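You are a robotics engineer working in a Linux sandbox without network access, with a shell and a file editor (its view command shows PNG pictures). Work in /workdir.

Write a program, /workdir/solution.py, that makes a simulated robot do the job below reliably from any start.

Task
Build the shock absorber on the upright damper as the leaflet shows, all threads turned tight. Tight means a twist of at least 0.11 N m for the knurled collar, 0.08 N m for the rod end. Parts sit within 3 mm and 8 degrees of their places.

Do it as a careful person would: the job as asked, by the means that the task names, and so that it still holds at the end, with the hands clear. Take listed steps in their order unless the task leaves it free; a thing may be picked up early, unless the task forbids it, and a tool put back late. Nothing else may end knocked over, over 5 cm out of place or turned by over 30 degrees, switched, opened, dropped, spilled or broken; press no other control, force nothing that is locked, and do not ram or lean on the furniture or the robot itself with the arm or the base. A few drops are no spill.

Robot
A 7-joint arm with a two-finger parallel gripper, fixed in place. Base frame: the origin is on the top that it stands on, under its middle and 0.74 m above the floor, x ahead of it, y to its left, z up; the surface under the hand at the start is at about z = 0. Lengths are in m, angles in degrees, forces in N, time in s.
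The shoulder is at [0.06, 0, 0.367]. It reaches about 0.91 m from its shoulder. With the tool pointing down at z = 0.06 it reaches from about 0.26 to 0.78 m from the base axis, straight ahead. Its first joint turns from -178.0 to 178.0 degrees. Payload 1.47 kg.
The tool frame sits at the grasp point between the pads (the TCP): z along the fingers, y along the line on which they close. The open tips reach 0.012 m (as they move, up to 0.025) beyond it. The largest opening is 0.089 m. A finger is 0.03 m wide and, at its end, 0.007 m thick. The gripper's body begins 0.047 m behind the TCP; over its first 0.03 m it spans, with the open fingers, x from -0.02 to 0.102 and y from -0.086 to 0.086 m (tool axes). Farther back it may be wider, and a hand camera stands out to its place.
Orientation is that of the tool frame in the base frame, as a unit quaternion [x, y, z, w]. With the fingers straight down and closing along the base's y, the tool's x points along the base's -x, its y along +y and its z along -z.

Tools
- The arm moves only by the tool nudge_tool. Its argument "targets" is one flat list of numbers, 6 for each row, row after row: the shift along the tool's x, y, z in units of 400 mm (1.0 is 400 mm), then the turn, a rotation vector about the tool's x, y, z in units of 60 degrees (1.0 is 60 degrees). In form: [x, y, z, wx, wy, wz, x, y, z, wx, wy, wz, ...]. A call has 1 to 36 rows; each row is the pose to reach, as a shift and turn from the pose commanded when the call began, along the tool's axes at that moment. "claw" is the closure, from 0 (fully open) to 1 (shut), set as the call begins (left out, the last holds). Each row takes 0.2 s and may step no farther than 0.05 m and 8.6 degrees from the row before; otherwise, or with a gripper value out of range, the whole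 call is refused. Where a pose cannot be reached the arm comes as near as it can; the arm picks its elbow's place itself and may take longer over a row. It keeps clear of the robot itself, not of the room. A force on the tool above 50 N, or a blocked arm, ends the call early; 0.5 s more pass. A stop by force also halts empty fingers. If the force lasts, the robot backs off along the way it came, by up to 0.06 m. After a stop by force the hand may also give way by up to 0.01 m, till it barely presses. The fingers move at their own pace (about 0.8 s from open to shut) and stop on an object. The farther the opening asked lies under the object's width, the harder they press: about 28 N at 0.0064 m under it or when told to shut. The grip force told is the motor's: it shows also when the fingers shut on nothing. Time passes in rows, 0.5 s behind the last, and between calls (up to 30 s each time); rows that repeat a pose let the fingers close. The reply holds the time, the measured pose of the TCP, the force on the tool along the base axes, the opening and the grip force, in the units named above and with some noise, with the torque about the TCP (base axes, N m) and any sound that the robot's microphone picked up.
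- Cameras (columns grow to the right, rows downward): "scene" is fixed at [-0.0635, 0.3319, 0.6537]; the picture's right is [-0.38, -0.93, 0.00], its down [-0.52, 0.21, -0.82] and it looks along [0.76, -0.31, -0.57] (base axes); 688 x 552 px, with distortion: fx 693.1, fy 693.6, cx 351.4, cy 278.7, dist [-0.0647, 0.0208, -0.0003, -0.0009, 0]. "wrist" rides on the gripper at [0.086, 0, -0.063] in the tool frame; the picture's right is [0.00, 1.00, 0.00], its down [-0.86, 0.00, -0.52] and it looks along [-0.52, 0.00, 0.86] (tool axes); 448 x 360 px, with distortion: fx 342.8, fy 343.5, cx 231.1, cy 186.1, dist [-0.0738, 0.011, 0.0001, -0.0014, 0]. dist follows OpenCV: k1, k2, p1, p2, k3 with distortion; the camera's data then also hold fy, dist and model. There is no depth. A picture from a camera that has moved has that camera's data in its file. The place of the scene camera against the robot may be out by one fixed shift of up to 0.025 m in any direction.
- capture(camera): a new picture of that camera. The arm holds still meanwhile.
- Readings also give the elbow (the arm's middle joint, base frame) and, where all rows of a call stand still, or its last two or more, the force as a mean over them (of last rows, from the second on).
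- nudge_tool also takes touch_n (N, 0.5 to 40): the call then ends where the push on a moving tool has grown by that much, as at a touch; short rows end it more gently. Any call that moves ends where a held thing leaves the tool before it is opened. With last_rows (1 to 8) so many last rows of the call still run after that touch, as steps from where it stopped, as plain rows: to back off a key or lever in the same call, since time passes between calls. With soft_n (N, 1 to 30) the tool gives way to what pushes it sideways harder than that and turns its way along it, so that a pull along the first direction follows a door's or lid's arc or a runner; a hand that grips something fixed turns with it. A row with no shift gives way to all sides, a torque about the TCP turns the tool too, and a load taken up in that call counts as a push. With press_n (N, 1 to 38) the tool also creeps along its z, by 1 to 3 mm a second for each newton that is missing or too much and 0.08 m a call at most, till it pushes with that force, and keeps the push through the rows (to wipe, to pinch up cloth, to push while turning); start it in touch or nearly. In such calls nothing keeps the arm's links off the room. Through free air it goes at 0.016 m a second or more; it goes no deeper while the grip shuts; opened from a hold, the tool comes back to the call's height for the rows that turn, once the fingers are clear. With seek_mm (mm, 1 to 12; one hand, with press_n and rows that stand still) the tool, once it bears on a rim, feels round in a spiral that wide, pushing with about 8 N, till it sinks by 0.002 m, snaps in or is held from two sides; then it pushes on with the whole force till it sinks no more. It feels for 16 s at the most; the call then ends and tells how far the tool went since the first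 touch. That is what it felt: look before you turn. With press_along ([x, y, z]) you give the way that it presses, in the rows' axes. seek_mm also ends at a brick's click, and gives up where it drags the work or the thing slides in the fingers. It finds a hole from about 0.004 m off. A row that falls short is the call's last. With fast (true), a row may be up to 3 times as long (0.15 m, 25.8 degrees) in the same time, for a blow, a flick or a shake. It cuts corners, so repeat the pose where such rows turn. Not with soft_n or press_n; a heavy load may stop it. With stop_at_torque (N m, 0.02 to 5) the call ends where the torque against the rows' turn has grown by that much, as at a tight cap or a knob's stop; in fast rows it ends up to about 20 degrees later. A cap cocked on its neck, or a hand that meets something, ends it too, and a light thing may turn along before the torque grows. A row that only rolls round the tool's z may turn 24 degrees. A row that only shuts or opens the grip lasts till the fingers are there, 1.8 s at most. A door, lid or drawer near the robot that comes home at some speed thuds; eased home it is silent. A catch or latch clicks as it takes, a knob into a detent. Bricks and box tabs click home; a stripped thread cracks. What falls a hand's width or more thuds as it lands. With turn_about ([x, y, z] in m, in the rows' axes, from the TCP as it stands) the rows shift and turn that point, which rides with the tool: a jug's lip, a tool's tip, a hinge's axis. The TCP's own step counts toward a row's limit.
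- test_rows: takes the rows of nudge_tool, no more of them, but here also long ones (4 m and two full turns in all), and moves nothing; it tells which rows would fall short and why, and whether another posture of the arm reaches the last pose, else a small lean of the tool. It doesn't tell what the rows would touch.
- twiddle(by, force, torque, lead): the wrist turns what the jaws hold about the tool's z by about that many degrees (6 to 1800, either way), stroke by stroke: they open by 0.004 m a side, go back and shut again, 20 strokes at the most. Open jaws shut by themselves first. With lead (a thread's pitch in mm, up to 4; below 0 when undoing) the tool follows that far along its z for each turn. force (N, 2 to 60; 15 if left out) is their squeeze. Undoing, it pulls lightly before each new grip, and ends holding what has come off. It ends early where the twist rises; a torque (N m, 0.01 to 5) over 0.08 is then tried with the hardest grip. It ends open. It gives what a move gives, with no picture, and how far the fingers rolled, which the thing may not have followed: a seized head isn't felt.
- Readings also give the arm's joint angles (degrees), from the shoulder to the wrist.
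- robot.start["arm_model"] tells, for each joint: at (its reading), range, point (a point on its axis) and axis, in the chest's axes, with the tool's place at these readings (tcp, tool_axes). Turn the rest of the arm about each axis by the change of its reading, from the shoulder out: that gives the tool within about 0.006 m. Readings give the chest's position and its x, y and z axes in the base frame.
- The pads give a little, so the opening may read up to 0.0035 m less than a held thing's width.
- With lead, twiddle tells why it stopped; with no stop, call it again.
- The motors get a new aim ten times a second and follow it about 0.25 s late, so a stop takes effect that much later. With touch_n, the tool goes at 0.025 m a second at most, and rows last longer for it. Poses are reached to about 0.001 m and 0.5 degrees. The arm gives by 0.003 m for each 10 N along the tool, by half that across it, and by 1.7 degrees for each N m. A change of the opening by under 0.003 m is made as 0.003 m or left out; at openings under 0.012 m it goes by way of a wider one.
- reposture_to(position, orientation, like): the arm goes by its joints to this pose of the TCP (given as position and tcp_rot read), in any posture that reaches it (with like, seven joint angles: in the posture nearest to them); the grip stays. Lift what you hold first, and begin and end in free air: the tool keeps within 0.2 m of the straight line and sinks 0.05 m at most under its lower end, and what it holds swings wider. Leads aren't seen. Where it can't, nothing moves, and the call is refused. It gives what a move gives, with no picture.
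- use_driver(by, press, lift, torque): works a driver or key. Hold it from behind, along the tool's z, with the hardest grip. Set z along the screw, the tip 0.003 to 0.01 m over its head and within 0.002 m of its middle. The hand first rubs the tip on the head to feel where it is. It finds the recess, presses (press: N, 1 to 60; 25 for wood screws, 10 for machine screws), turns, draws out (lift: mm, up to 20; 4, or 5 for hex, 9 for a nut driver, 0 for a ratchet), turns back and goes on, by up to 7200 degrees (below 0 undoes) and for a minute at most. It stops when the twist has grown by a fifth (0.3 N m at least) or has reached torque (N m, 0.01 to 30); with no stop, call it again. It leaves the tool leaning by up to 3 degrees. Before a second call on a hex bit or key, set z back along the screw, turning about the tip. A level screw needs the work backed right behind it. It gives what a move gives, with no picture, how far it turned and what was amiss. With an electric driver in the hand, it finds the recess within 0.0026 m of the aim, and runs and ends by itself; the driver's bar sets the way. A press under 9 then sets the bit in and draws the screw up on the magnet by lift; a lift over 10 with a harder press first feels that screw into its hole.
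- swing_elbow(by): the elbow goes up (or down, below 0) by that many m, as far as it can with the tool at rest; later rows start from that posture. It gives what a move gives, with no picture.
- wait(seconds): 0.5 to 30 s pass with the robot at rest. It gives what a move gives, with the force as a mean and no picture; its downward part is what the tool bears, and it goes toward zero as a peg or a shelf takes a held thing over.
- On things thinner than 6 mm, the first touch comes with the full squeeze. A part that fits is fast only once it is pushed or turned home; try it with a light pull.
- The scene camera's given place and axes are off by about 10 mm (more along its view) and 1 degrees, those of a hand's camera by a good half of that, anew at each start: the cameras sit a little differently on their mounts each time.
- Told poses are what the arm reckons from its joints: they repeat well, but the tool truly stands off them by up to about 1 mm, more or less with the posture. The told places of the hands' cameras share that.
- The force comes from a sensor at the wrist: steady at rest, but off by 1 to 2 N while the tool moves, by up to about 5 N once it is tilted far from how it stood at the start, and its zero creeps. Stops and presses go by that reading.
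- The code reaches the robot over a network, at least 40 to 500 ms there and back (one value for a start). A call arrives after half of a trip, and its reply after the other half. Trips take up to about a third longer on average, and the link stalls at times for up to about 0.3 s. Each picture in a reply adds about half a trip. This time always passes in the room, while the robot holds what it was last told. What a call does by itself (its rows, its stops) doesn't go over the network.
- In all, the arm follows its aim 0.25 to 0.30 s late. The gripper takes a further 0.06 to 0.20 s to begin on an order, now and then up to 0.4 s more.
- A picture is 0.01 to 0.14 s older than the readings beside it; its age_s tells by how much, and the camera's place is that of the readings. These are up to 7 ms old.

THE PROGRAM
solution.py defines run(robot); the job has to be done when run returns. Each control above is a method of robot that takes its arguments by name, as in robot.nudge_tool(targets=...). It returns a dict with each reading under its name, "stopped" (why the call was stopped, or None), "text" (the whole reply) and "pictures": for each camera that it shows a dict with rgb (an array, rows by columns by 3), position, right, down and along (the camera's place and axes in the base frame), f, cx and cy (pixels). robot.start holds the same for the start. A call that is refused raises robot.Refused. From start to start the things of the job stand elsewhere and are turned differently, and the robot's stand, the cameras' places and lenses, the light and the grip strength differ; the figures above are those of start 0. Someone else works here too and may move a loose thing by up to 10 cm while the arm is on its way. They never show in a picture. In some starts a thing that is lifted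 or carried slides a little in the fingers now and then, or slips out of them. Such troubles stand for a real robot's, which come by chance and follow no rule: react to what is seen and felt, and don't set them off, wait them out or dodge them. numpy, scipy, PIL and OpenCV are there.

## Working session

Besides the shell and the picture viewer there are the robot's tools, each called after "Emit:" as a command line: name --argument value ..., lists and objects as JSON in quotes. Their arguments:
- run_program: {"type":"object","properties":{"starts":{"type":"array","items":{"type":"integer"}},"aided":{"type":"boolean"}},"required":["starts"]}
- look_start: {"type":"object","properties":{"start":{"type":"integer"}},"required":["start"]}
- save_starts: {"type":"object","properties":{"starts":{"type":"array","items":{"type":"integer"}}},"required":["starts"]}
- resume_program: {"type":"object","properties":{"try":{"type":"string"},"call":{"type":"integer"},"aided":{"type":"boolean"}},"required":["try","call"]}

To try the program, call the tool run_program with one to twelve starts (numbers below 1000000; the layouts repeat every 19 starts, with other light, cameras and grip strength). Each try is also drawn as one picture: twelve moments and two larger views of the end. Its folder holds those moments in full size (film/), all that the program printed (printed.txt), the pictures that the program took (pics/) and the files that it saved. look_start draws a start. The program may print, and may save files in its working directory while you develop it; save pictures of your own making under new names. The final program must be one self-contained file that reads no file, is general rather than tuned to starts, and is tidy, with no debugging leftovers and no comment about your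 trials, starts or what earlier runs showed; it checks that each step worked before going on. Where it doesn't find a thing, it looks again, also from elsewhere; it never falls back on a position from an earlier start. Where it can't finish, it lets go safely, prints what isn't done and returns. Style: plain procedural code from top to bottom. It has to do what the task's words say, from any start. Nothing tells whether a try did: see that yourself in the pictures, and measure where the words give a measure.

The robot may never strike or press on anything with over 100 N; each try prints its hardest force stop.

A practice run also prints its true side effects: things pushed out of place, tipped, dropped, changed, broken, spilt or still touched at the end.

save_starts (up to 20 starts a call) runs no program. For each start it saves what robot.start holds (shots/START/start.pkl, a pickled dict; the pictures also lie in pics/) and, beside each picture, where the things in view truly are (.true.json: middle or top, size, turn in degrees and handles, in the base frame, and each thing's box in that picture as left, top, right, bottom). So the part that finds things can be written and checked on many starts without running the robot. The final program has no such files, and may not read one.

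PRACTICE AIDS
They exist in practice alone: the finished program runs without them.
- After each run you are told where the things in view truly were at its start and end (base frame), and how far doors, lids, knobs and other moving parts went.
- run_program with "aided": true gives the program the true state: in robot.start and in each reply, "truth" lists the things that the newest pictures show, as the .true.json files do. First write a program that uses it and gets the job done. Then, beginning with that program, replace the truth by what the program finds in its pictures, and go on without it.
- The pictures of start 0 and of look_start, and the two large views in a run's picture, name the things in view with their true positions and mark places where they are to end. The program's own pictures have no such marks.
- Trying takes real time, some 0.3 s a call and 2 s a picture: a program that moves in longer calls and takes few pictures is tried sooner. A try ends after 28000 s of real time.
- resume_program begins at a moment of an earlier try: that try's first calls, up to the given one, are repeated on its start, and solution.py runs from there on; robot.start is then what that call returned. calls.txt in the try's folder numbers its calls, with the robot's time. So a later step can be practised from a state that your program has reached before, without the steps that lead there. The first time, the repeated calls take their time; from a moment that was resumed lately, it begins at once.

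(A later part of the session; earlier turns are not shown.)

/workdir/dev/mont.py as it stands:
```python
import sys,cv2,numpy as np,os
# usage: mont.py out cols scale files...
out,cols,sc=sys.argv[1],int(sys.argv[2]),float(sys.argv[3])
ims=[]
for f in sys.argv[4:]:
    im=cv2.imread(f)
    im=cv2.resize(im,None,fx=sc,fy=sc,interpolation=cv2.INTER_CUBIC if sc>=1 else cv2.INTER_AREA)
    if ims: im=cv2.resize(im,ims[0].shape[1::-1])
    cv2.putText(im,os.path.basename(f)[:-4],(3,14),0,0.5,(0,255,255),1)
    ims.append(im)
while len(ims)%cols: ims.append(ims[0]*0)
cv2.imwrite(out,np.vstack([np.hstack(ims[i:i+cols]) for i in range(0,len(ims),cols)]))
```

```bash
cd /workdir && cat src/d_find.py src/e_parts.py
```

```text
# ---------------------------------------------------------------- finding the damper and the leaflet

def look():
    view = view_of(S['robot'].capture(camera='wrist')['pictures']['wrist'])
    view.update(fix=S['mount'], at=S['at'], tool=S['axes'], opening=S['width'])
    return view


def viewpoint(target, distance):
    """A pose from which the hand's camera looks down at a point, or None."""
    for yaw, lean in itertools.product((0, 40, -40, 80, -80), (-15, -30, 0, -40)):
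        axes = hand(azimuth(target) + yaw, lean)
        place = target - axes @ (S['lens'] + distance * S['gaze'])
        if room_at(place, axes, 0.089) > 0.02 and reachable(place, axes):
            return place, axes
    return None


def damper_guesses():
    """Likely places of the damper, from the first pictures and then from a look around."""
    for picture in S['robot'].start['pictures'].values():
        yield spot_damper(view_of(picture))
    towards = azimuth(S['at'])
    tucked = S['shoulder'] * [1, 1, 0] + 0.25 * heading(towards) + 0.45 * UP
    travel(tucked, S['aim'][1])
    yield spot_damper(view_of(S['robot'].capture(camera='scene')['pictures']['scene']))
    for yaw in (140, 95, 45, -45, -95, -140):
        travel(tucked, hand(towards + yaw))
        yield spot_damper(look())


def find_damper():
    raise_elbow()
    for guess in damper_guesses():
        if guess is None:
            continue
        roll = wrap(yaw_lean(S['aim'][1])[0] - azimuth(S['at']) + S['joints'][6]) - S['joints'][6]
        over = S['shoulder'] * [1, 1, 0] + 0.33 * heading(azimuth(guess)) + 0.37 * UP
        move(np.r_[S['aim'][0][:2], over[2]])
        travel(over, hand(azimuth(over) + np.clip(roll, -140, 140)))
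        travel(over, hand(azimuth(over)))
        pose = viewpoint(guess, 0.43)
        if pose is not None:
            travel(*pose)
        view = look()
        place = spot_damper(view)
        if place is not None:
            place, yaw, pixels = spot_screws(view, place, azimuth(place) + np.arange(-90, 90, 2))
            if sum(pixel is not None for pixel in pixels) >= 2:
                return place, yaw
    raise Trouble('the damper was not found')


def outward():
    """The heading of the plate's long side, away from the robot."""
    return S['along'] + 180 * (abs(wrap(S['along'] - azimuth(S['damper']))) > 90)


def feel_rod():
    """Shuts the jaws on the bare rod from two sides, which draws the hand exactly over it."""
    for roll in (90, 0):
        tool = hand(outward() - roll * np.sign(wrap(outward() - azimuth(S['damper'])) + 1e-6))
        travel(S['damper'] + 0.175 * UP, tool)
        jaws(0.03)
        if not move(S['damper'] + 0.145 * UP, step=0.005, touch_n=5):
            raise Trouble('the fingers do not get round the rod')
        jaws(0)
        follow([S['aim']] * 2)
        if not 0.003 < S['width'] < 0.007:
            raise Trouble('the rod is not where it was seen')
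        S['damper'] = S['damper'] + (S['at'] - S['damper']) @ tool[:, 1] * tool[:, 1]
        jaws(0.03)
        rise(0.03)
    jaws(0.089)


def fit_mount(views, place, yaw, felt):
    """Fits the camera's mount, the plate's heading and, unless it was felt, its place to the screws."""
    sightings = [(view, k, pixel) for view in views
                 for k, pixel in enumerate(spot_screws(dict(view, fix=S['mount']), place, yaw + np.arange(-4, 5, 2))[2])
                 if pixel is not None]
    if len(sightings) < 12:
        raise Trouble('the damper could not be measured')

    def misses(values):
        screws = SCREWS @ turn(UP, values[6]).T + place + np.r_[values[7:], 0]
        return np.concatenate([project(dict(view, fix=values[:6]), screws[k]) - pixel for view, k, pixel in sightings]
                              + [values[:6] / 0.05, values[7:] * (1e5 if felt else 1)])

    fit = least_squares(misses, np.r_[S['mount'], yaw, 0, 0], loss='soft_l1', f_scale=0.5, x_scale='jac')
    debug('calib', len(sightings), np.median(np.abs(fit.fun)), np.abs(fit.fun).max(), fit.x, place + np.r_[fit.x[7:], 0])
    if np.median(np.abs(fit.fun)) > 1.0:
        raise Trouble('the damper could not be measured')
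    S['mount'], S['along'], S['damper'] = fit.x[:6], fit.x[6], place + np.r_[fit.x[7:], 0]


def calibrate(place, yaw):
    """Measures the damper's place and the camera's mount, by looking from all round and by touch."""
    views = []
    for roll, height, aside, lean in ((0, .30, .07, 0), (0, .17, 0, 0), (-60, .17, .03, 0), (-125, .17, 0, 0),
                                      (-90, .28, .04, 0), (0, .22, 0, -20), (60, .17, .03, 0),
                                      (125, .17, 0, 0), (90, .28, .04, 0), (0, .19, .06, 0)):
        towards = azimuth(place) + roll
        travel(place + aside * heading(towards) + height * UP, hand(towards, lean))
        views.append(look())
    fit_mount(views, place, yaw, felt=False)
    fit_mount(views, S['damper'], S['along'], felt=False)
    feel_rod()
    fit_mount(views, S['damper'], S['along'], felt=True)


def find_leaflet(views):
    """The middle of the leaflet's foot and its heading, with its front to the left of that."""
    kinds = []    # per view: 1 for the paper, -1 for the brown table, 0 for the rest
    table = [tints_round(view, S['damper'], (.06, .07, .08)) for view in views]
    table = np.median([tint[0] - tint[1] for tint in table if tint is not None])
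    for view in views:
        red, blue, light = tints(view['rgb'])
        brown = red - blue > table - 0.12
        paper = ~brown & (light > np.percentile(light, 99) - 0.5)
        paper = cv2.morphologyEx(paper.astype(np.uint8), cv2.MORPH_CLOSE, np.ones((5, 5)))
        _, labels, stats, _ = cv2.connectedComponentsWithStats(paper)
        sheet = np.isin(labels, 1 + np.flatnonzero(stats[1:, cv2.CC_STAT_AREA] > 3000))
        kinds.append(np.where(sheet, 1, np.where(brown, -1, 0)).astype(np.float32))
    along, back = np.meshgrid(np.arange(-.46, .46, .002), np.arange(.02, .24, .001))
    span, best = int(LEAFLET_WIDTH / .002), (0, None, None)
    for yaw in np.add.outer([0, 180], S['along'] + np.arange(-12, 12.1, 0.5)).ravel():
        grid = S['damper'] + along[..., None] * heading(yaw) + back[..., None] * heading(yaw - 90)
        seen = np.clip(sum(sample(view, kind, grid) for view, kind in zip(views, kinds)), -1, 1)
        seen = cv2.blur(seen, (1, 5))
        step = np.roll(seen, -3, 0) - np.maximum(np.roll(seen, 3, 0), -0.5)
        score = cv2.blur(step, (span, 1), borderType=cv2.BORDER_CONSTANT)[6:-6]
        row, column = np.unravel_index(np.argmax(score), score.shape)
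        if score[row, column] > best[0]:
            best = score[row, column], grid[row + 6, column], yaw
    debug('leaflet', best)
    if best[0] < 0.5:
        raise Trouble('the leaflet was not found')
    return best[1:]


# ---------------------------------------------------------------- finding the parts

def length(name):
    return EYE_HEIGHT + EYE_RADIUS if name == 'rod end' else PARTS[name]['rings'][-1][0]


def outline(name, middle, axes):
    """Points on a part's edges. Its z runs from its lower end up, its y through the rod end's eye."""
    points = [ring(size) + height * UP for height, size in PARTS[name]['rings']]
    if name == 'rod end':
        points += [ring(EYE_RADIUS)[:, [0, 2, 1]] + [0, side * EYE_THICKNESS / 2, EYE_HEIGHT] for side in (-1, 1)]
    return middle + (np.vstack(points) - length(name) / 2 * UP) @ axes.T


def open_ground(view, level):
    """The pixels in which neither a fixture nor a finger hides what lies at the given height."""
    rows, columns = view['rgb'].shape[:2]
    pixels = np.stack(np.meshgrid(np.arange(1.5, columns, 4), np.arange(1.5, rows, 4)), -1)
    origin, axes = camera_pose(view)
    rays = cv2.undistortPoints(pixels.reshape(-1, 1, 2), view['matrix'], view['dist'])[:, 0]
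    rays = np.c_[rays, np.ones(len(rays))] @ axes.T
    rays /= np.maximum(-rays[:, 2:], 0.05)
    gaps = np.min([fixture_gaps(origin + rays * (origin[2] - height))
                   for height in np.arange(level, min(origin[2], LEAFLET_HEIGHT), 0.012)], 0)
    free = (cv2.resize(gaps.reshape(pixels.shape[:2]), (columns, rows)) > 0.001).astype(np.uint8)
    points = hand_points(view['opening'])
    for side in (-1, 1):
        finger = points[(points[:, 1] * side > 0) & (points[:, 2] > -0.031)]
        hull = cv2.convexHull(project(view, view['at'] + finger @ view['tool'].T).astype(np.int32))
        cv2.fillConvexPoly(free, hull, 0)
    return cv2.erode(free, np.ones((5, 5)), borderType=cv2.BORDER_CONSTANT, borderValue=0) > 0


def contrasts(view, free):
    """The tints of each pixel less those of the table around it."""
    span = 0.075 * view['matrix'][0, 0] / view['origin'][2]
    shrink = 15 / span
    small = cv2.resize(view['rgb'], None, fx=shrink, fy=shrink, interpolation=cv2.INTER_AREA)
    hidden = cv2.resize((~free).astype(np.float32), small.shape[1::-1], interpolation=cv2.INTER_AREA) > 0.1
    small = cv2.inpaint(np.clip(small, 0, 255).astype(np.uint8), hidden.astype(np.uint8), 3, cv2.INPAINT_NS)
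    table = cv2.resize(cv2.medianBlur(small, 15).astype(np.float32), free.shape[::-1])
    return [own - around for own, around in zip(tints(view['rgb']), tints(table))]


def likeness(name, red, blue, light, plate):
    """How strongly each pixel shows the part's colour; on the tinted plate, only a strong colour counts."""
    hue, strength = PARTS[name]['hue'], np.hypot(red, blue)
    if hue == 'white':
        strength = 1.3 * light * (strength < 0.3)
    elif hue == 'black':
        strength = (0.6 * -light + 0.5 * np.clip(blue - red, -0.4, 0.3)) * ((strength < 0.42) | (blue > abs(red) / 2))
    else:
        strength *= np.abs(wrap(np.degrees(np.arctan2(blue, red)) - hue)) < (15 if 250 < hue < 330 else 25)
    return strength * (~plate | (strength > 0.7))


def off_plate(place):
    """How far a place lies beside the damper's plate; below zero, it is on it."""
    return box_distance(np.array([[*place[:2], 0]]), S['damper'], PLATE + UP, S['along'])[0]


def ground(place):
    return PLATE[2] * (off_plate(place) < 0)


def resting(name, lean, place, yaw):
    """A loose part's pose, its top leaning towards yaw: 0 upright, 90 lying, 180 upside down."""
    axes = turn(UP, yaw) @ turn([0, 1, 0], lean) @ turn(UP, 90)
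    return np.r_[place[:2], ground(place) - outline(name, np.zeros(3), axes)[:, 2].min()], axes


def filled(blob):
    return cv2.fillConvexPoly(np.zeros(blob.shape, np.uint8), cv2.convexHull(np.argwhere(blob)[:, ::-1]), 1)


def silhouette(view, name, strength, blob, free):
    """How far a blob extends in each of a ring of directions, and where that is its own edge."""
    plain = PARTS[name]['hue'] in ('white', 'black')
    grow = int(0.006 * view['matrix'][0, 0] / view['origin'][2]) | 1 if plain else 3
    near = cv2.dilate(filled(blob), cv2.getStructuringElement(cv2.MORPH_ELLIPSE, (grow, grow))) * free
    if plain:    # shadows blur the tints of these, but only their own edges are sharp
        logs = cv2.GaussianBlur(np.log(view['rgb']), (0, 0), 0.7) * 1000
        slopes = [cv2.Sobel(logs, cv2.CV_32F, *way, scale=1 / 8).astype(np.int16) for way in ((1, 0), (0, 1))]
        least = max(50, 7 * np.median(np.abs(slopes[0][free])))
        pixels = np.argwhere(cv2.Canny(*slopes, least, 2 * least, L2gradient=True) * near)[:, ::-1]
    else:
        x, y, width, height = cv2.boundingRect(near)
        fine = cv2.resize((strength * near)[y:y + height, x:x + width], None, fx=3, fy=3)
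        pixels = (np.argwhere(fine > 0.42 * np.percentile(strength[blob], 75))[:, ::-1] - 1) / 3 + [x, y]
    if len(pixels) < 12:
        return None, np.zeros(len(DIRECTIONS), bool)
    extents = pixels @ DIRECTIONS.T
    outer = np.rint(pixels[extents.argmax(0)]).astype(int)
    return extents.max(0), cv2.erode(free.astype(np.uint8), np.ones((5, 5)))[outer[:, 1], outer[:, 0]] > 0


def fit_outline(view, name, lean, guess, extents, own, boss):
    """Fits a part's place and yaw to a silhouette; gives its pose and the misfit in m."""
    def pose_of(values):
        return resting(name, lean, values, values[2])

    scale = np.linalg.norm(pose_of(guess)[0] - view['origin']) / view['matrix'][0, 0] * 1000

    def misses(values):
        middle, axes = pose_of(values[1:])
        model = (project(view, outline(name, middle, axes)) @ DIRECTIONS.T).max(0)
        result = [((model - extents) * scale + values[0])[own], 3 * values[:1]]
        if boss is not None:
            eye = middle + axes[:, 2] * (EYE_HEIGHT - length(name) / 2) + EYE_THICKNESS / 2 * UP
            result += 4 * [(project(view, eye) - boss) * scale]
        return np.concatenate(result)

    fit = least_squares(misses, np.r_[0, guess], loss='soft_l1', f_scale=0.5, x_scale='jac', max_nfev=15)
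    return pose_of(fit.x[1:]), np.sqrt(np.mean(fit.fun ** 2)) / 1000


def spot_boss(light, blob, pixel):
    """The pixel in the middle of the bright ring on the rod end's eye."""
    def shifted(by):
        return cv2.warpAffine(light, np.c_[np.eye(2), by / pixel], light.shape[::-1])

    response = np.min([shifted(0.0025 * way) - shifted(0.0055 * way) for way in DIRECTIONS[::4]], 0)
    return np.array(cv2.minMaxLoc(cv2.GaussianBlur(response, (0, 0), 0.8), filled(blob))[3], float)


def upside_down(view, place, colours, blob, pixel):
    """The cup shows its spigot: then its far rim lies lower, and so seems nearer to the dark bore."""
    strength, inner = likeness('spring cup', *colours), cv2.erode(filled(blob), np.ones(2 * [int(0.012 / pixel)]))
    bore = cv2.minMaxLoc(cv2.GaussianBlur(colours[2], (0, 0), 0.0015 / pixel), inner)[2]
    bore = on_level(view, bore, ground(place) + length('spring cup'))
    rim = bore + 0.014 * heading(bearing(bore - view['origin']))
    return sample(view, strength, rim[None, None])[0, 0] < 0.5 * np.percentile(strength[blob], 75)


def spot_part(view, name, free, colours):
    """The best match for a loose part in a view: (misfit, pose, share of its outline seen), or None."""
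    strength = likeness(name, *colours).astype(np.float32) * free
    joined = cv2.morphologyEx((strength > 0.2).astype(np.uint8), cv2.MORPH_CLOSE, np.ones((7, 7)))
    count, labels, stats, middles = cv2.connectedComponentsWithStats(joined)
    across = max(length(name), PARTS[name]['width'])
    stances = [(0, 0), (90, 0), (90, 60), (90, 120)]
    if name == 'spring cup':
        stances += [(90, 180), (90, 240), (90, 300)]
    if name == 'rod end':
        stances = [(0, 0), (0, 90), (94, 0), (94, 90), (94, 180), (94, 270)]
    best = None
    for k in range(1, count):
        place = on_level(view, middles[k], length(name) / 2 if name != 'rod end' else 0.006)
        pixel = np.linalg.norm(place - view['origin']) / view['matrix'][0, 0]
        blob = (labels == k) & (strength > 0.2)
        if not 0.4 * across < stats[k, 2:4].max() * pixel < 2.2 * across or np.percentile(strength[blob], 75) < 0.3:
            continue
        extents, own = silhouette(view, name, strength, blob, free)
        for lean, yaw in stances if own.mean() > 0.6 else ():
            boss = spot_boss(colours[2], blob, pixel) if lean == 94 else None
            if name == 'spring cup' and lean == 0 and S['dropped']:
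                lean = 180 * upside_down(view, place, colours, blob, pixel)
            pose, misfit = fit_outline(view, name, lean, np.r_[place[:2], yaw], extents, own, boss)
            misfit += 0.001 * (1 - own.mean())
            unlikely = 0.3 * pixel * (lean == 90) + 0.001 * (lean == 0 and name == 'rod end' and not S['stood'])
            if misfit < 0.0012 + 0.7 * pixel and (best is None or misfit + unlikely < best[0]):
                best = misfit + unlikely, pose, own.mean()
    return best


def spot_parts(view, names):
    """The matches of the named parts in a view; the coloured ones come first and hide what is behind."""
    free = open_ground(view, 0.002)
    colours, found = contrasts(view, free) + [~free], {}
    if S['dropped']:    # then a part may lie on the plate
        free = open_ground(view, PLATE[2] + 0.004)
    taken = np.zeros(free.shape, np.uint8)
    for name in names:
        if PARTS[name]['hue'] not in ('white', 'black'):
            taken[free & (likeness(name, *colours) > 0.55)] = 1
    taken = cv2.morphologyEx(taken, cv2.MORPH_OPEN, np.ones((2, 2)))
    for name in sorted(names, key=lambda name: {'white': 1, 'black': 2}.get(PARTS[name]['hue'], 0)):
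        plain = PARTS[name]['hue'] in ('white', 'black')
        match = spot_part(view, name, free & ~(plain & (cv2.dilate(taken, np.ones((7, 7))) > 0)), colours)
        if match:
            found[name] = match
            cv2.fillConvexPoly(taken, cv2.convexHull(project(view, outline(name, *match[1])).astype(np.int32)), 1)
    return found


def level_edges(view):
    slope = cv2.Sobel(cv2.GaussianBlur(np.log(view['rgb']), (0, 0), 0.8), cv2.CV_32F, 0, 1, scale=1 / 8)
    size = np.linalg.norm(slope, axis=2)
    return size ** 2 / (size ** 2 + 0.06 ** 2)


def spot_slide(first, view, name, hold):
    """How far a part has slid out of the fingers since the first view."""
    body = outline(name, *hold)
    pixels = project(first, first['at'] + body @ first['tool'].T)
    mask = cv2.fillConvexPoly(np.zeros(first['rgb'].shape[:2], np.uint8), cv2.convexHull(pixels.astype(np.int32)), 1)
    rows, columns = np.nonzero(cv2.dilate(cv2.erode(mask, np.ones((1, 11))), np.ones((15, 1))))
    before, edges = level_edges(first)[rows, columns], level_edges(view)
    slides, scores = np.arange(-0.008, 0.0101, 0.0002), []
    for slide in slides:
        moved = project(first, first['at'] + (body + [0, 0, slide]) @ first['tool'].T)
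        to_row, to_column = (np.polyval(np.polyfit(pixels[:, k], moved[:, k], 1), own)
                             for k, own in ((1, rows), (0, columns)))
        after = cv2.remap(edges, *(np.float32(own[None]) for own in (to_column, to_row)), cv2.INTER_LINEAR)
        scores.append(np.corrcoef(before, after[0])[0, 1])
    return slides[np.argmax(scores)]
```

```bash
cd /workdir && cat src/f_handle.py
```

```text
def scan():
    """Takes a picture and updates the places of the loose parts in it."""
    loose = [name for name in PARTS if name not in S['fitted'] and name != S['held']]
    view = look()
    found = spot_parts(view, loose)
    for name, (misfit, pose, share) in found.items():
        known = S['places'].get(name)
        if known is None or share > 0.85 or np.linalg.norm(known[0] - pose[0]) > 0.01:
            S['places'][name] = pose
    debug('scan', {n: (np.round(m[1][0] * 1000, 1).tolist(), round(m[1][1][2, 2], 1), round(m[0] * 1000, 1), round(m[2], 1)) for n, m in found.items()})
    return view, found


def overviews(spots):
    """Moves the camera over the table, to spots given as (along, in front of) the damper."""
    for along, front in spots:
        target = S['damper'] + turn(UP, S['leaflet'][1] if 'leaflet' in S else S['along']) @ [along, front, 0]
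        target += (np.clip(radius(target), 0.22, 0.75) - radius(target)) * heading(azimuth(target))
        pose = viewpoint(target, 0.44)
        if pose is not None:
            travel(*pose)
            yield


def survey():
    views = [look() for _ in overviews([(0.2, 0), (0, 0), (-0.2, 0)])]
    S['leaflet'] = find_leaflet(views)
    best = {}
    for view in views:
        for name, match in spot_parts(view, PARTS).items():
            if name not in best or match[0] < best[name][0]:
                best[name] = match
    S['places'] = {name: match[1] for name, match in best.items()}
    debug('survey', {n: (np.round(m[1][0] * 1000, 1).tolist(), round(m[1][1][2, 2], 1), round(m[0] * 1000, 1), round(m[2], 1)) for n, m in best.items()})


def search(name):
    """Looks for a part from above, first round its last place and then all over the table."""
    last = S['places'].pop(name, (S['damper'], None))[0]
    near = turn(UP, S['leaflet'][1]).T @ (last - S['damper'])
    jaws(0.089)
    for _ in overviews([near[:2], (0, .1), (.2, .05), (-.2, .05), (-.1, -.05), (.1, -.05), (.35, -.05), (.3, .15)]):
        if name in scan()[1]:
            return True
    return False


# ---------------------------------------------------------------- handling the parts

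def standing(name):
    return abs(S['places'][name][1][2, 2]) > 0.9


def upright(name):
    return S['places'][name][1][2, 2] > 0.9


def grip_width(name, tool):
    """The part's size between the jaws."""
    return PARTS[name]['width'] if standing(name) else np.ptp(outline(name, *S['places'][name]) @ tool[:, 1])


def grip_pose(name, yaw, lean):
    """The TCP's pose for taking a part from the table, with the fingertips just clear of it."""
    middle, axes = S['places'][name]
    tool, lowest = hand(yaw, lean), 0.0015 + 1.3 * ground(middle)
    if standing(name):
        offset = np.interp(abs(lean), [20, 45], [0.007, 0.0135]) * np.sign(lean)
        height = max(lowest, ground(middle) + PARTS[name]['tips']) + (0.0155 - abs(offset)) * abs(np.sin(np.radians(lean)))
        return np.r_[middle[:2], height] - tool @ [offset, 0, 0.025], tool
    if name == 'rod end' and abs(axes[:, 2] @ tool[:, 1]) < 0.5:
        middle = middle + (EYE_HEIGHT - length(name) / 2) * axes[:, 2]
    height = max(lowest, middle[2] - 0.008) + 0.0155 * abs(np.sin(np.radians(lean)))
    return np.r_[middle[:2], height] - tool @ [0, 0, 0.025], tool


def above(pose, height=0.065):
    return pose[0] + height * UP, pose[1]


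def before(pose, distance=0.065):
    """A pose on the way to a grip. With its camera lowered, the hand comes along its fingers."""
    place, tool = pose
    return place + distance * (-tool[:, 2] if tool[2, 0] < -0.1 else UP), tool


def plan_grip(name, leans, skews=(0,)):
    """The roomiest of the ways to take a part that the arm can reach: (yaw, lean, opening), or None."""
    middle, axes = S['places'][name]
    yaws = azimuth(middle) + np.arange(-140, 141, 10)
    if not standing(name):
        yaws = bearing(axes[:, 2]) + np.add.outer([0, 180, 90, 270], skews).ravel()
    elif name == 'rod end':
        yaws = bearing(axes[:, 0]) + np.array([0, 180])
    options = []
    for yaw, lean, slack in itertools.product(yaws, leans, (0.016, 0.008)):
        pose = grip_pose(name, yaw, lean)
        opening = grip_width(name, pose[1]) + slack
        room = min(room_at(*before(pose, distance), opening, [name]) for distance in (0, 0.03, 0.065))
        if room > 0.0015 and not any(np.linalg.norm(pose[0] - place) < 0.008 and np.trace(tool.T @ pose[1]) > 2.93
                                     for place, tool in S['blocked']):
            cost = (abs(lean) / 4000 + abs(wrap(yaw - azimuth(middle))) / 30000 - slack / 2 - min(room, 0.012)
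                    + 0.02 * abs(axes[:, 2] @ pose[1][:, 1]))
            options.append((cost, yaw, lean, opening))
    for _, yaw, lean, opening in sorted(options):
        pose = grip_pose(name, yaw, lean)
        if reachable(*pose) and reachable(*before(pose)) and reachable(*above(before(pose), 0.1)):
            return yaw, lean, opening
    return None


def inspect(name):
    """Brings the hand over a part and measures it there; gives the way to take it, or None."""
    for _ in range(8):
        if name not in S['places'] and not search(name):
            break
        expected = S['places'][name]
        way = (plan_grip(name, [0]) or plan_grip(name, [-10, 10, -20, 20]) or plan_grip(name, [-30, 30, -40, 40])
               or plan_grip(name, [0, -20, 20, -40, 40], SKEWS))
        debug('way', name, way)
        if way is None:
            if not search(name):
                break
            continue
        travel(*before(grip_pose(name, *way[:2])))
        jaws(max(way[2], 0.05) if room_at(*S['aim'], max(way[2], 0.05)) > 0.005 else way[2])
        if name not in scan()[1]:
            search(name)
            continue
        middle, axes = S['places'][name]
        again = plan_grip(name, [way[1]]) or plan_grip(name, [way[1]], SKEWS)
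        if again and np.linalg.norm(middle - expected[0]) < 0.012 and abs(axes[2, 2] - expected[1][2, 2]) < 0.5:
            return again
    raise Trouble('the %s was not found within reach' % name)


def measure_across(name, yaw):
    """Sharpens a standing part's place with a picture from the side; False if it has moved."""
    middle, axes = S['places'][name]
    for quarter in (90, -90):
        pose = before(grip_pose(name, yaw + quarter, 0))
        if workable(pose, S['opening'], [name]):
            travel(*pose)
            shift = scan()[1].get(name, (0, [middle + UP]))[1][0] - middle
            debug('! across', np.round(shift @ heading(yaw) * 1000, 1))
            if np.linalg.norm(shift) > 0.005:
                return False
            S['places'][name] = middle + shift @ heading(yaw) * heading(yaw), axes
            break
    return True


def take(name, pose, opening):
    """Closes on a part that has just been measured and lifts it; False if it isn't in the jaws."""
    jaws(opening)
    travel(*before(pose, 0.05))
    if not move(*pose, step=0.004, touch_n=4):
        if S['at'][2] > pose[0][2] + 0.002:
            S['blocked'].append(pose)
            move(*before(pose))
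            return False
        move(pose[0] + 0.001 * UP, pose[1])
    width = grip_width(name, pose[1])
    jaws(width - 0.009)
    if abs(S['width'] - width) > 0.0035:
        jaws(opening)
        move(*before(pose))
        return False
    middle, axes = S['places'].pop(name)
    S['hold'] = S['axes'].T @ (middle - S['at']) * [1, 0, 1], S['axes'].T @ axes
    S['held'], S['gripped'] = name, S['width']
    S['grasp'] = look(), S['hold']
    move(*before(pose))
    return True


def check_hold():
    """Looks at the held part and notes how far it has slid along the fingers since it was taken."""
    first, (middle, axes) = S['grasp']
    slide = spot_slide(first, look(), S['held'], (middle, axes))
    S['hold'] = middle + [0, 0, slide], axes
    debug("! slide" if abs(slide) > 0.0008 else "slide", S["held"], round(slide * 1000, 1))
    return slide


def let_go():
    """Opens the jaws, and notes the part as standing on the table under them."""
    name, (middle, axes) = S['held'], S['hold']
    middle, top = S['at'] + S['axes'] @ middle, S['axes'] @ axes
    if abs(top[2, 2]) > 0.7:
        S['places'][name] = resting(name, 180 * (top[2, 2] < 0), middle, bearing(top[:, 0]) - 90)
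    else:
        S['places'][name] = resting(name, 90, middle, bearing(top[:, 2]))
    S['held'] = None
    jaws(S['gripped'] + 0.014)


def carrying(place, tool):
    """The TCP's pose that puts the lowest point of the held part at a place, under its middle."""
    body = outline(S['held'], *S['hold']) @ tool.T
    return place - np.r_[(tool @ S['hold'][0])[:2], body[:, 2].min()], tool


def set_down(place, tool):
    pose = carrying(place, tool)
    travel(*above(pose, 0.055))
    move(*above(pose, 0.015), step=0.005, touch_n=4)
    move(*above(pose, -0.008), step=0.0015, touch_n=2)
    let_go()
    rise(0.06)


def free_spots(name):
    """Bare places for a part, in front of the damper and well within reach, the roomiest first."""
    spots = [S['damper'] + turn(UP, S['leaflet'][1]) @ [along, front, 0]
             for along in np.arange(-.24, .25, .03) for front in (0, .03, .06, .09, .12, .15)]
    rooms = [(min(clearance(spot[None], [name]), 0.1), spot) for spot in spots if 0.36 < radius(spot) < 0.66]
    rooms.sort(key=lambda item: 0.1 * np.linalg.norm(item[1] - S['damper']) + 0.05 * (radius(item[1]) > 0.58) - item[0])
    return [spot for room, spot in rooms if room > 0.035]


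def workable(pose, opening, ignore):
    """There is room for the hand at a pose and over it, and the arm gets there."""
    poses = [above(pose, height) for height in (0, 0.05)]
    return all(room_at(*pose, opening, ignore) > 0.008 for pose in poses) and all(reachable(*pose) for pose in poses)


def tipping(name, middle, yaw):
    """The hand's pose for taking a part from behind, to stand it on the side that points to yaw."""
    tool = hand(yaw, -TIPPING_LEAN)
    back = 0.003 if standing(name) else np.clip(0.75 * S['places'][name][0][2], 0.0075, 0.010)
    corner = np.r_[middle[:2], 0.0012] - back * heading(yaw)
    return corner - tool @ [-0.015, 0, 0.025], tool


def standing_place(name, lean):
    """A bare spot, and the hand's axes, for standing a part down with the hand at the given lean."""
    for spot, side in itertools.product(free_spots(name), SIDES):
        yaw = azimuth(spot) + side
        tool = hand(yaw, lean)
        pose = spot + (0.6 * length(name) + 0.005) * UP - 0.02 * tool[:, 2], tool
        retakes = [(spot + 0.035 * UP, hand(yaw + quarter)) for quarter in (-90, 90)]
        if workable(pose, 0.05, [name]) and any(workable(retake, 0.05, [name]) for retake in retakes):
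            return spot, tool
    raise Trouble('there is no room to put the %s down' % name)


def stand_up(name, way):
    """Tips a part over by a quarter turn towards upright, or first lays it where there is room for that."""
    middle, axes = S['places'][name]
    lower, flips = bearing(-axes[:, 2]), (0,) if name in ('rod end', 'spring cup') else (0, 180)
    if standing(name):
        lower, flips = way[0], SIDES
    opening = np.ptp(outline(name, middle, axes) @ heading(lower + 90)) + 0.016
    for flip in flips:
        pose = tipping(name, middle, lower + flip)
        if workable(pose, opening, [name]):
            S['places'][name] = middle, turn(UP, flip) @ axes
            if take(name, pose, opening):
                set_down(*standing_place(name, (94 if name == 'rod end' else 90) - TIPPING_LEAN))
                S['stood'] = name == 'rod end'
            return
    for spot, side in itertools.product(free_spots(name), SIDES):
        yaw = azimuth(spot) + side
        tool = turn(UP, yaw - lower) @ hand(*way[:2])
        if (all(workable(tipping(name, spot, yaw + error), opening + 0.006, [name]) for error in (-10, 10))
                and workable((spot + 0.002 * UP - 0.025 * tool[:, 2], tool), way[2], [name])):
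            if take(name, grip_pose(name, *way[:2]), way[2]):
                set_down(spot, tool)
            return
    raise Trouble('there is no room to stand the %s up' % name)


def fetch(name):
    """Ends with the part held upright in a hand that points straight down."""
    for _ in range(10):
        way = inspect(name)
        level = off_plate(S['places'][name][0]) > PARTS[name]['width'] / 2    # else it may lean on the plate
        if not upright(name):
            stand_up(name, way)
        elif name == 'rod end' and way[1] == 0 and not measure_across(name, way[0]):
            continue
        elif take(name, grip_pose(name, *way[:2]), way[2]):
            if way[1] == 0 and level:
                return
            set_down(*standing_place(name, way[1]))
    raise Trouble('the %s could not be picked up' % name)
```

```bash
cd /workdir && cat src/g_build.py src/z_run.py; tail -30 runs/048_start34/log.txt | cut -c1-330
```

```text
# ---------------------------------------------------------------- building

def held_height():
    """The height of the held part's lowest point."""
    return (S['at'] + outline(S['held'], *S['hold']) @ S['axes'].T)[:, 2].min()


def touch_down(spot, tool, lowest):
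    """Lowers the hand at a spot till it touches something; False if it gets all the way down."""
    return not move(np.r_[spot[:2], lowest], tool, step=0.004, touch_n=3)


def lower(name, place, tool):
    """Feeds the held part down the rod by touch; True once it is seated or the hand can go no lower."""
    seat, idle = PARTS[name]['seat'], S['force']
    lowest = max(place[2] - held_height() + seat - 0.005, ROD_TIP - 0.041)
    spot, probes, tip = place, [-0.0025, 0.0025, 0, -0.0045, 0.0045], -1
    if name == 'rod end':    # it sinks only 2 mm, so its rim first feels how high the rod's tip is
        move(place + 0.0045 * tool[:, 1])
        touch_down(S['aim'][0], tool, lowest)
        tip = S['at'][2]
        debug('depth', name, round(held_height(), 4))
        rise(0.005)
        move(np.r_[place[:2], S['aim'][0][2]])
    for _ in range(16):
        touched = touch_down(spot, tool, lowest)
        touch = S['at']
        debug('depth', name, round(held_height(), 4), np.round(tool.T @ (touch - place) * 1000, 1)[:2], touched)
        if name == 'rod end':
            tip = max(tip, touch[2])
            if not touched or touch[2] < tip - 0.0014:
                return touched and touch[2] > tip - 0.0035
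        else:
            if touched and seat + 0.002 < held_height() < seat + 0.007:
                check_hold()
            if touch[2] < lowest + 0.001 or held_height() < seat + 0.002:
                return held_height() < ROD_TIP - 0.01
        follow([(touch - 0.0025 * UP, tool)] * 3)
        push = (S['force'] - idle) * [1, 1, 0]
        debug('push', np.round(tool.T @ (S['force'] - idle), 1), round(held_height(), 4))
        if held_height() > ROD_TIP - 0.0008 and np.linalg.norm(push) < 1.5:
            if not probes:
                return False
            rise(0.006)
            spot = place + probes.pop(0) * tool[:, 0]
            move(np.r_[spot[:2], S['aim'][0][2]])
        else:
            spot = touch + push * (0.00015 + 0.0005 / max(np.linalg.norm(push), 1))
            move(np.r_[spot[:2], S['at'][2] + 0.0005])
    return False


def catch_thread():
    """Starts the rod end's thread. It will be tight where it has caught, so that has to be at once."""
    place, tool = S['at'], S['aim'][1]
    pressed, turned = place - 0.0015 * UP, turn(UP, -CATCH) @ tool

    def holds():
        move(place)
        if move(place + 0.007 * UP, step=0.0008, touch_n=5):
            debug('! loose')
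            return False
        move(place)
        return True

    follow([(pressed, tool)] * 3)
    move(pressed, turned)
    if not holds():
        return False
    idle = twist()
    follow([(place, turn(UP, -back) @ tool) for back in range(CATCH, 0, -2)], stop_at_torque=0.15)
    debug('! back', round(twist() - idle, 2), round(wrap(yaw_lean(S['axes'])[0] - outward()), 1))
    return twist() > idle - 0.08 or holds()


def put_on(name):
    """Puts the held part over the rod and lets it go there, or else sets it down again and gives False."""
    tool = hand(outward())
    over = S['damper'] + (ROD_TIP + 0.014) * UP
    travel(*carrying(over, tool))
    for _ in range(3 if name == 'rod end' else 1):
        if abs(check_hold()) > 0.0045:
            break
        top = carrying(over, tool)
        settle(*top, within=0.0007)
        if lower(name, *top) and (name != 'rod end' or catch_thread()):
            S['held'] = None
            if name != 'rod end':
                jaws(S['gripped'] + 0.014)
            return True
        move(np.r_[S['aim'][0][:2], top[0][2]])
        move(*top)
    debug('! again', name)
    set_down(*standing_place(name, 0))
    return False


def press_home(name):
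    """Presses on a part's top with the fingertips; False if the part is not on the damper."""
    tool, top = hand(outward()), PARTS[name]['seat'] + length(name) + finger_length(0)
    move(np.r_[S['damper'][:2], max(top + 0.014, S['at'][2] + length(name) - PARTS[name]['tips'] + 0.004)], tool)
    jaws(PARTS[name]['gap'])
    for force in (4, 10, 16):
        move(S['damper'] + (top - 0.003) * UP, tool, step=0.003, touch_n=force)
        debug('! top', name[:2] + name[-1], round((S['at'][2] - top) * 1000, 1))
        excess = S['at'][2] - top
        rise(0.003)
        if excess < 0.002:
            break
    move(S['damper'] + 0.19 * UP)
    if excess > 0.002:
        raise Trouble('the %s does not go down to its seat' % name)
    return excess > -0.0022


def twist():
    """The torque with which the damper resists a clockwise turn."""
    return S['torque'][2] + np.cross(S['at'] - S['damper'], S['force'])[2]


def screw(name, pose_at, yaw, span, lead, travel_down, tight, enough):
    """Turns a part clockwise, in strokes between the yaws of span, till enough(twist, yaw) holds.

    Gives the last yaw once the twist that ends with the grip was at least tight, or None."""
    sunk, width = 0.0, PARTS[name]['width']

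    def sweep(by, step, **options):
        feed, count = lead / 360 * (S['opening'] < width), int(abs(by) / step) + 1
        return follow([pose_at(yaw + share * by, min(sunk - share * by * feed, travel_down))
                       for share in np.arange(1, count + 1) / count], **options)

    idle = twist()
    while sunk < travel_down + 1.5 * lead:
        jaws(width - 0.009)
        if abs(S['width'] - width) > 0.0035:
            break
        creep = 0
        while yaw > span[1] - (20 if creep else -0.5) and not (creep and enough(twist() - idle, yaw)):
            by = -2 if creep else span[1] - yaw
            if not sweep(by, 4.5, **({} if creep else dict(stop_at_torque=0.55 * tight))):
                by, creep = wrap(yaw_lean(S['axes'])[0] - yaw - by / 2) + by / 2, 4
            yaw, sunk = yaw + by, sunk - by * lead / 360
            creep = max(creep - 1, int(twist() - idle > 0.55 * tight))
            debug('twist', round(twist() - idle, 3), 'turned', round(sunk / lead * 360), 'yaw', round(yaw - outward()))
        held, done = twist(), creep and enough(twist() - idle, yaw)
        jaws(width + (0.024 if name == 'rod end' else 0.012))
        if done and held - twist() >= tight:
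            debug('tight', name, held - twist(), sunk / lead * 360, yaw - outward())
            return yaw
        if not done:
            sweep(span[0] - yaw, 20 if name == 'rod end' else 8)
            yaw = span[0]
            raise_elbow()
        idle = twist()
        sunk += 0.02 * lead * bool(done)
    return None


def tighten_collar():
    """Turns the collar with the hand leaning clear of the rod; False if the collar is not there."""
    name, lean, pad = 'knurled collar', 22, np.array([-0.005, 0, 0.016])
    middle = S['damper'] + (PARTS[name]['seat'] + length(name) / 2) * UP

    def pose_at(yaw, sunk):
        return middle - sunk * UP - hand(yaw, lean) @ pad, hand(yaw, lean)

    jaws(0.05)
    move(S['damper'] + 0.19 * UP)
    scan()
    for stroke, aside in itertools.product((120, 60, 30), (15, 30, 0, 45, 60, -15, 90, 105, 120, -30, -45)):
        first = S['leaflet'][1] + 90 + aside
        poses = [pose_at(yaw, 0.006) for yaw in np.linspace(first, first - stroke - 20, 7)]
        if all(room_at(*pose, 0.046, ['damper']) > 0.004 and reachable(*pose) for pose in poses):
            break
    else:
        raise Trouble('there is no room to turn the collar')
    start = pose_at(first, 0)
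    travel(*above(start, 0.12))
    move(*above(start, 0.04))
    move(*start, step=0.004, touch_n=5)
    jaws(PARTS[name]['width'] - 0.009)
    there = abs(S['width'] - PARTS[name]['width']) < 0.0035
    jaws(0.046)
    if there and screw(name, pose_at, first, (first, first - stroke), 0.0015, 0.006, 0.19,
                       lambda torque, yaw: torque > 0.24) is None:
        raise Trouble('the collar does not come tight')
    rise(0.14)
    return there


def retake_rod_end():
    """Grips a rod end that has left the fingers but stayed on the rod; False if there is none."""
    part = PARTS['rod end']
    jaws(0.035)
    travel(S['damper'] + 0.2 * UP, hand(outward()))
    move(S['damper'] + (part['seat'] + part['tips'] + finger_length(0)) * UP, step=0.004, touch_n=3)
    jaws(part['width'] - 0.009)
    if abs(S['width'] - part['width']) < 0.002:
        return True
    rise(0.04)
    return False


def tighten_rod_end():
    start, wanted = S['at'], outward()
    yaw = wanted + wrap(yaw_lean(S['aim'][1])[0] - wanted)
    yaw = screw('rod end', lambda yaw, sunk: (start - sunk * UP, hand(yaw)), yaw,
                (wanted + 90, wanted - 90), 0.0008, 0.0048, 0.12,
                lambda torque, yaw: torque > 0.2 or torque > 0.13 and -30 < yaw - wanted < -3)
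    if yaw is None:
        raise Trouble('the rod end does not come tight')
    rise(0.07)
    if abs(yaw - wanted) > 8:
        print('The rod end is tight, but its eye is turned by %.0f degrees.' % (yaw - wanted))


def fit(name):
    """Fetches a part and fits it; begins again when it slips out or does not go on."""
    for _ in range(8):
        try:
            fetch(name)
            if not put_on(name):
                continue
        except Slipped:
            debug('! slipped', name, np.round(S['at'] * 1000))
            let_go()
            S['dropped'] = True
            rise(max(0.17 - S['at'][2], 0.02))
            S['robot'].wait(seconds=2)
            if np.linalg.norm((S['at'] - S['damper'])[:2]) > 0.02 or name == 'rod end' and not retake_rod_end():
                continue
        if name == 'rod end':
            return tighten_rod_end()
        if tighten_collar() if name == 'knurled collar' else press_home(name):
            S['places'].pop(name, None)
            return
    raise Trouble('the %s could not be put on' % name)


def begin(robot):
    start = robot.start
    camera = view_of(start['pictures']['wrist'])
    S.clear()
    note(start)
    model = {key: np.array(start['arm_model'][key], float) for key in ('at', 'point', 'axis', 'tcp', 'tool_axes')}
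    chest = np.array(start['chest position'], float)
    S.update(robot=robot, model=model, chest=chest, shoulder=chest + model['point'][1],
             aim=(S['at'], S['axes']), opening=S['width'], mount=np.zeros(6), places={}, held=None, fitted=[], stood=False, dropped=False, blocked=[],
             lens=S['axes'].T @ (camera['origin'] - S['at']), gaze=S['axes'].T @ camera['axes'][:, 2])


def withdraw():
    """Puts down what is still held and lifts the hand clear."""
    try:
        if S['held']:
            rise(max(ROD_TIP + 0.02 - held_height(), 0))
            set_down(*standing_place(S['held'], yaw_lean(S['axes'])[1]))
    except (Trouble, Slipped, S['robot'].Refused):
        pass
    S['held'] = None
    jaws(S['width'] + 0.014)
    rise(max(0.22 - S['at'][2], 0))


def run(robot):
    begin(robot)
    try:
        calibrate(*find_damper())
        survey()
        for name in PARTS:
            fit(name)
            S['fitted'].append(name)
        print('The shock absorber is built.')
    except (Trouble, robot.Refused) as trouble:
        withdraw()
        print('Stopped, because %s. Not done: %s.' % (trouble, ', '.join(list(PARTS)[len(S['fitted']):])))
c299 t580 nud 3 jaws<inspect<fetch<fit {'claw': 0.438} p [ 178.2 -221.2   91.5] yl -57.9 19.8 e [-0.3  0.3  0.1] F [0.0, -0.1, -0.3] T [0.02, 0.02, 0.01] w 0.0496 j [-94   8  32 156  -9  38   4]  
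c300 PIC 047 wrist look<scan<inspect<fetch<fit 
  # scan {}
c301 t582 nud 3 jaws<search<inspect<fetch {'claw': 0.0} p [ 178.2 -221.2   91.5] yl -57.9 19.8 e [-0.3  0.3  0.1] F [-0.1, -0.2, -0.3] T [0.03, 0.01, 0.0] w 0.0884 j [-94   8  32 156  -9  38   4]  
c302 t585 nud 7 travel<overviews<search<inspect  p [ 187.6 -244.2  340.4] yl -62.6 -15.1 e [-0.8  0.6  0.4] F [-0.5, 0.1, -0.1] T [0.0, -0.07, 0.01] w 0.0884 j [-85 -59  19 160  21  63 -18]  
c303 t586 swi 0 raise_elbow<travel<overviews<search<inspect {'by': 0.3} p [ 187.5 -244.6  340.2] yl -62.7 -14.9 e [-0.9  0.2  0.2] F [-0.4, -0.2, 0.1] T [0.03, -0.06, 0.01] w 0.0884 j [-85 -58  19 160  21  63 -18]  
c304 PIC 048 wrist look<scan<search<inspect<fetch 
  # scan {'rod end': ([162.2, -195.4, 6.3], np.float64(-0.1), np.float64(0.3), np.float64(1.0))}
  # way rod end (np.float64(-57.76301702105221), 20, np.float64(0.04671168183741612))
c305 t589 nud 7 travel<inspect<fetch<fit  p [ 178.1 -222.    91.5] yl -58.2 19.7 e [-0.5 -0.6  0.1] F [0.0, 0.0, -0.1] T [-0.02, 0.01, 0.01] w 0.0884 j [-98   8  35 156 -10  38   4]  
c306 t591 nud 3 jaws<inspect<fetch<fit {'claw': 0.438} p [ 178.1 -221.8   91.6] yl -58.2 19.7 e [-0.5 -0.4  0.2] F [0.0, 0.1, -0.1] T [-0.03, 0.01, 0.01] w 0.0496 j [-98   8  35 156 -10  38   4]  
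c307 PIC 049 wrist look<scan<inspect<fetch<fit 
  # scan {}
c308 t593 nud 3 jaws<search<inspect<fetch {'claw': 0.0} p [ 178.1 -221.8   91.5] yl -58.2 19.7 e [-0.5 -0.4  0.1] F [-0.2, 0.1, -0.3] T [-0.02, -0.01, 0.01] w 0.0884 j [-98   8  35 156 -10  38   4]  
c309 t596 nud 7 travel<overviews<search<inspect  p [ 188.  -244.2  340.4] yl -62.5 -15.1 e [-0.5  0.5  0.4] F [-0.2, -0.3, -0.2] T [0.02, -0.03, 0.0] w 0.0884 j [-87 -59  20 160  22  64 -19]  
c310 t596 swi 0 raise_elbow<travel<overviews<search<inspect {'by': 0.3} p [ 187.9 -244.6  340.2] yl -62.6 -14.9 e [-0.6  0.1  0.2] F [-0.3, -0.3, -0.2] T [0.02, -0.04, 0.0] w 0.0884 j [-87 -59  20 160  22  64 -19]  
c311 PIC 050 wrist look<scan<search<inspect<fetch 
  # scan {'rod end': ([161.6, -195.4, 6.3], np.float64(-0.1), np.float64(0.3), np.float64(1.0))}
  # way rod end (np.float64(-58.876124521800364), 20, np.float64(0.046711681837416114))
c312 t600 nud 7 travel<inspect<fetch<fit  p [ 177.1 -221.7   91.4] yl -59.0 20.2 e [-0.4  0.1  0. ] F [0.1, 0.3, -0.5] T [-0.03, 0.03, 0.03] w 0.0884 j [-101    8   38  156  -11   38    6]  
c313 t602 nud 3 jaws<inspect<fetch<fit {'claw': 0.438} p [ 177.2 -221.4   91.2] yl -59.0 20.0 e [-0.3  0.4 -0.2] F [0.0, 0.0, -0.1] T [0.0, 0.01, 0.01] w 0.0496 j [-101    8   38  156  -11   38    6]  
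c314 PIC 051 wrist look<scan<inspect<fetch<fit 
  # scan {}
c315 t605 nud 3 jaws<search<inspect<fetch {'claw': 0.0} p [ 177.1 -221.4   91.2] yl -59.0 20.0 e [-0.4  0.4 -0.2] F [0.0, -0.1, -0.1] T [0.01, 0.02, 0.01] w 0.0884 j [-101    8   38  156  -11   38    6]  
c316 t607 nud 7 travel<overviews<search<inspect  p [ 187.4 -244.5  340.8] yl -62.5 -15.2 e [-0.3  0.4  0.8] F [0.0, -0.5, -0.1] T [0.06, 0.0, 0.0] w 0.0884 j [-88 -60  21 160  24  64 -20]  
c317 t608 swi 0 raise_elbow<travel<overviews<search<inspect {'by': 0.3} p [ 187.3 -244.8  340.5] yl -62.6 -15.1 e [-0.4  0.1  0.5] F [-0.2, -0.1, -0.1] T [0.0, -0.02, 0.0] w 0.0884 j [-83 -58  17 160  19  62 -16]  
c318 PIC 052 wrist look<scan<search<inspect<fetch 
  # scan {'rod end': ([161.6, -195.0, 6.3], np.float64(-0.1), np.float64(0.2), np.float64(1.0))}
c319 t610 nud 3 jaws<withdraw {'claw': 0.0} p [ 187.3 -244.8  340.6] yl -62.6 -15.1 e [-0.4  0.1  0.6] F [0.0, -0.2, -0.1] T [0.01, -0.01, 0.0] w 0.0884 j [-83 -58  17 160  19  62 -17]  
c320 t611 nud 1 move<rise<withdraw  p [ 187.3 -244.8  340.6] yl -62.6 -15.1 e [-0.4  0.1  0.6] F [-0.1, 0.0, 0.0] T [-0.01, 0.0, 0.0] w 0.0884 j [-83 -58  17 160  19  62 -17]  
```

```bash
cd /workdir && ls runs/048_start34 | head -20; cat dev/lib.py dev/t17.py; python dev/mont.py /tmp/m.png 2 2 runs/048_start34/049.png runs/048_start34/050.png
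```

```text
000.pkl
000.png
001.pkl
001.png
002.pkl
002.png
003.pkl
003.png
004.pkl
004.png
005.pkl
005.png
006.pkl
006.png
007.pkl
007.png
008.pkl
008.png
009.pkl
009.png
import glob,pickle,json,sys,os
for f in sorted(glob.glob('/workdir/src/*.py')): exec(compile(open(f).read(),f,'exec'))
np.set_printoptions(precision=4,suppress=True,linewidth=170)
def things(i):
    d={}
    for j in range(i%19,59,19):
        for c in ['scene','wrist']:
            for t in json.load(open(f'/workdir/shots/{j}/pics/000_{c}.true.json'))['things']: d.setdefault(t['name'],t)
    return d
def debug(*a): print('  #',*a)
def load(f):
    d=pickle.load(open(f+'.pkl','rb')); pic=d['pic']; pic['rgb']=cv2.imread(f+'.png')[:,:,::-1]
    S.clear(); S.update(fitted=[],stood=True,dropped=False,blocked=[]); S.update(d['S'])
    v=view_of(pic)
    if d['camera']=='wrist': v.update(fix=S['mount'],at=S['at'],tool=S['axes'],opening=S['width'])
    v['truth']=d['truth']; v['who']=d['who']; v['raw']=pic['rgb']
    return v
exec(open('dev/lib.py').read())
ims=[]
_fo=fit_outline
for f,n in [a.split(':') for a in sys.argv[1:]]:
    name=[k for k in PARTS if n in k][0]
    v=load('runs/'+f); S['dropped']=True; c=np.array(v['truth'][name]['centre']); q=project(v,c).astype(int); R=[]
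    def fit_outline(view,nm,lean,guess,ext,own,boss):
        r=_fo(view,nm,lean,guess,ext,own,boss)
        if nm==name and np.linalg.norm(r[0][0]-c)<0.03: R.append((round(r[1]*1000,2),lean,round(own.mean(),1),r[0],boss,ext))
        return r
    spot_parts(v,[k for k in PARTS if k not in S['fitted']])
    R.sort(key=lambda r:r[0]); print(f,name,[r[:3] for r in R[:4]])
    P=60; im=cv2.resize(cv2.copyMakeBorder(v['raw'],P,P,P,P,0)[q[1]:q[1]+2*P,q[0]:q[0]+2*P,::-1],None,fx=3,fy=3,interpolation=cv2.INTER_CUBIC)
    T=lambda p:((p-q+P+.5)*3).astype(np.int32)
    if R: cv2.polylines(im,[cv2.convexHull(T(project(v,outline(name,*R[0][3]))))],True,(0,255,0),1)
    for r in R:
        if r[4] is not None: cv2.circle(im,tuple(T(r[4]).tolist()),3,(0,255,255),-1)
    ims.append(im)
cv2.imwrite('w/m.png',np.hstack(ims))
```

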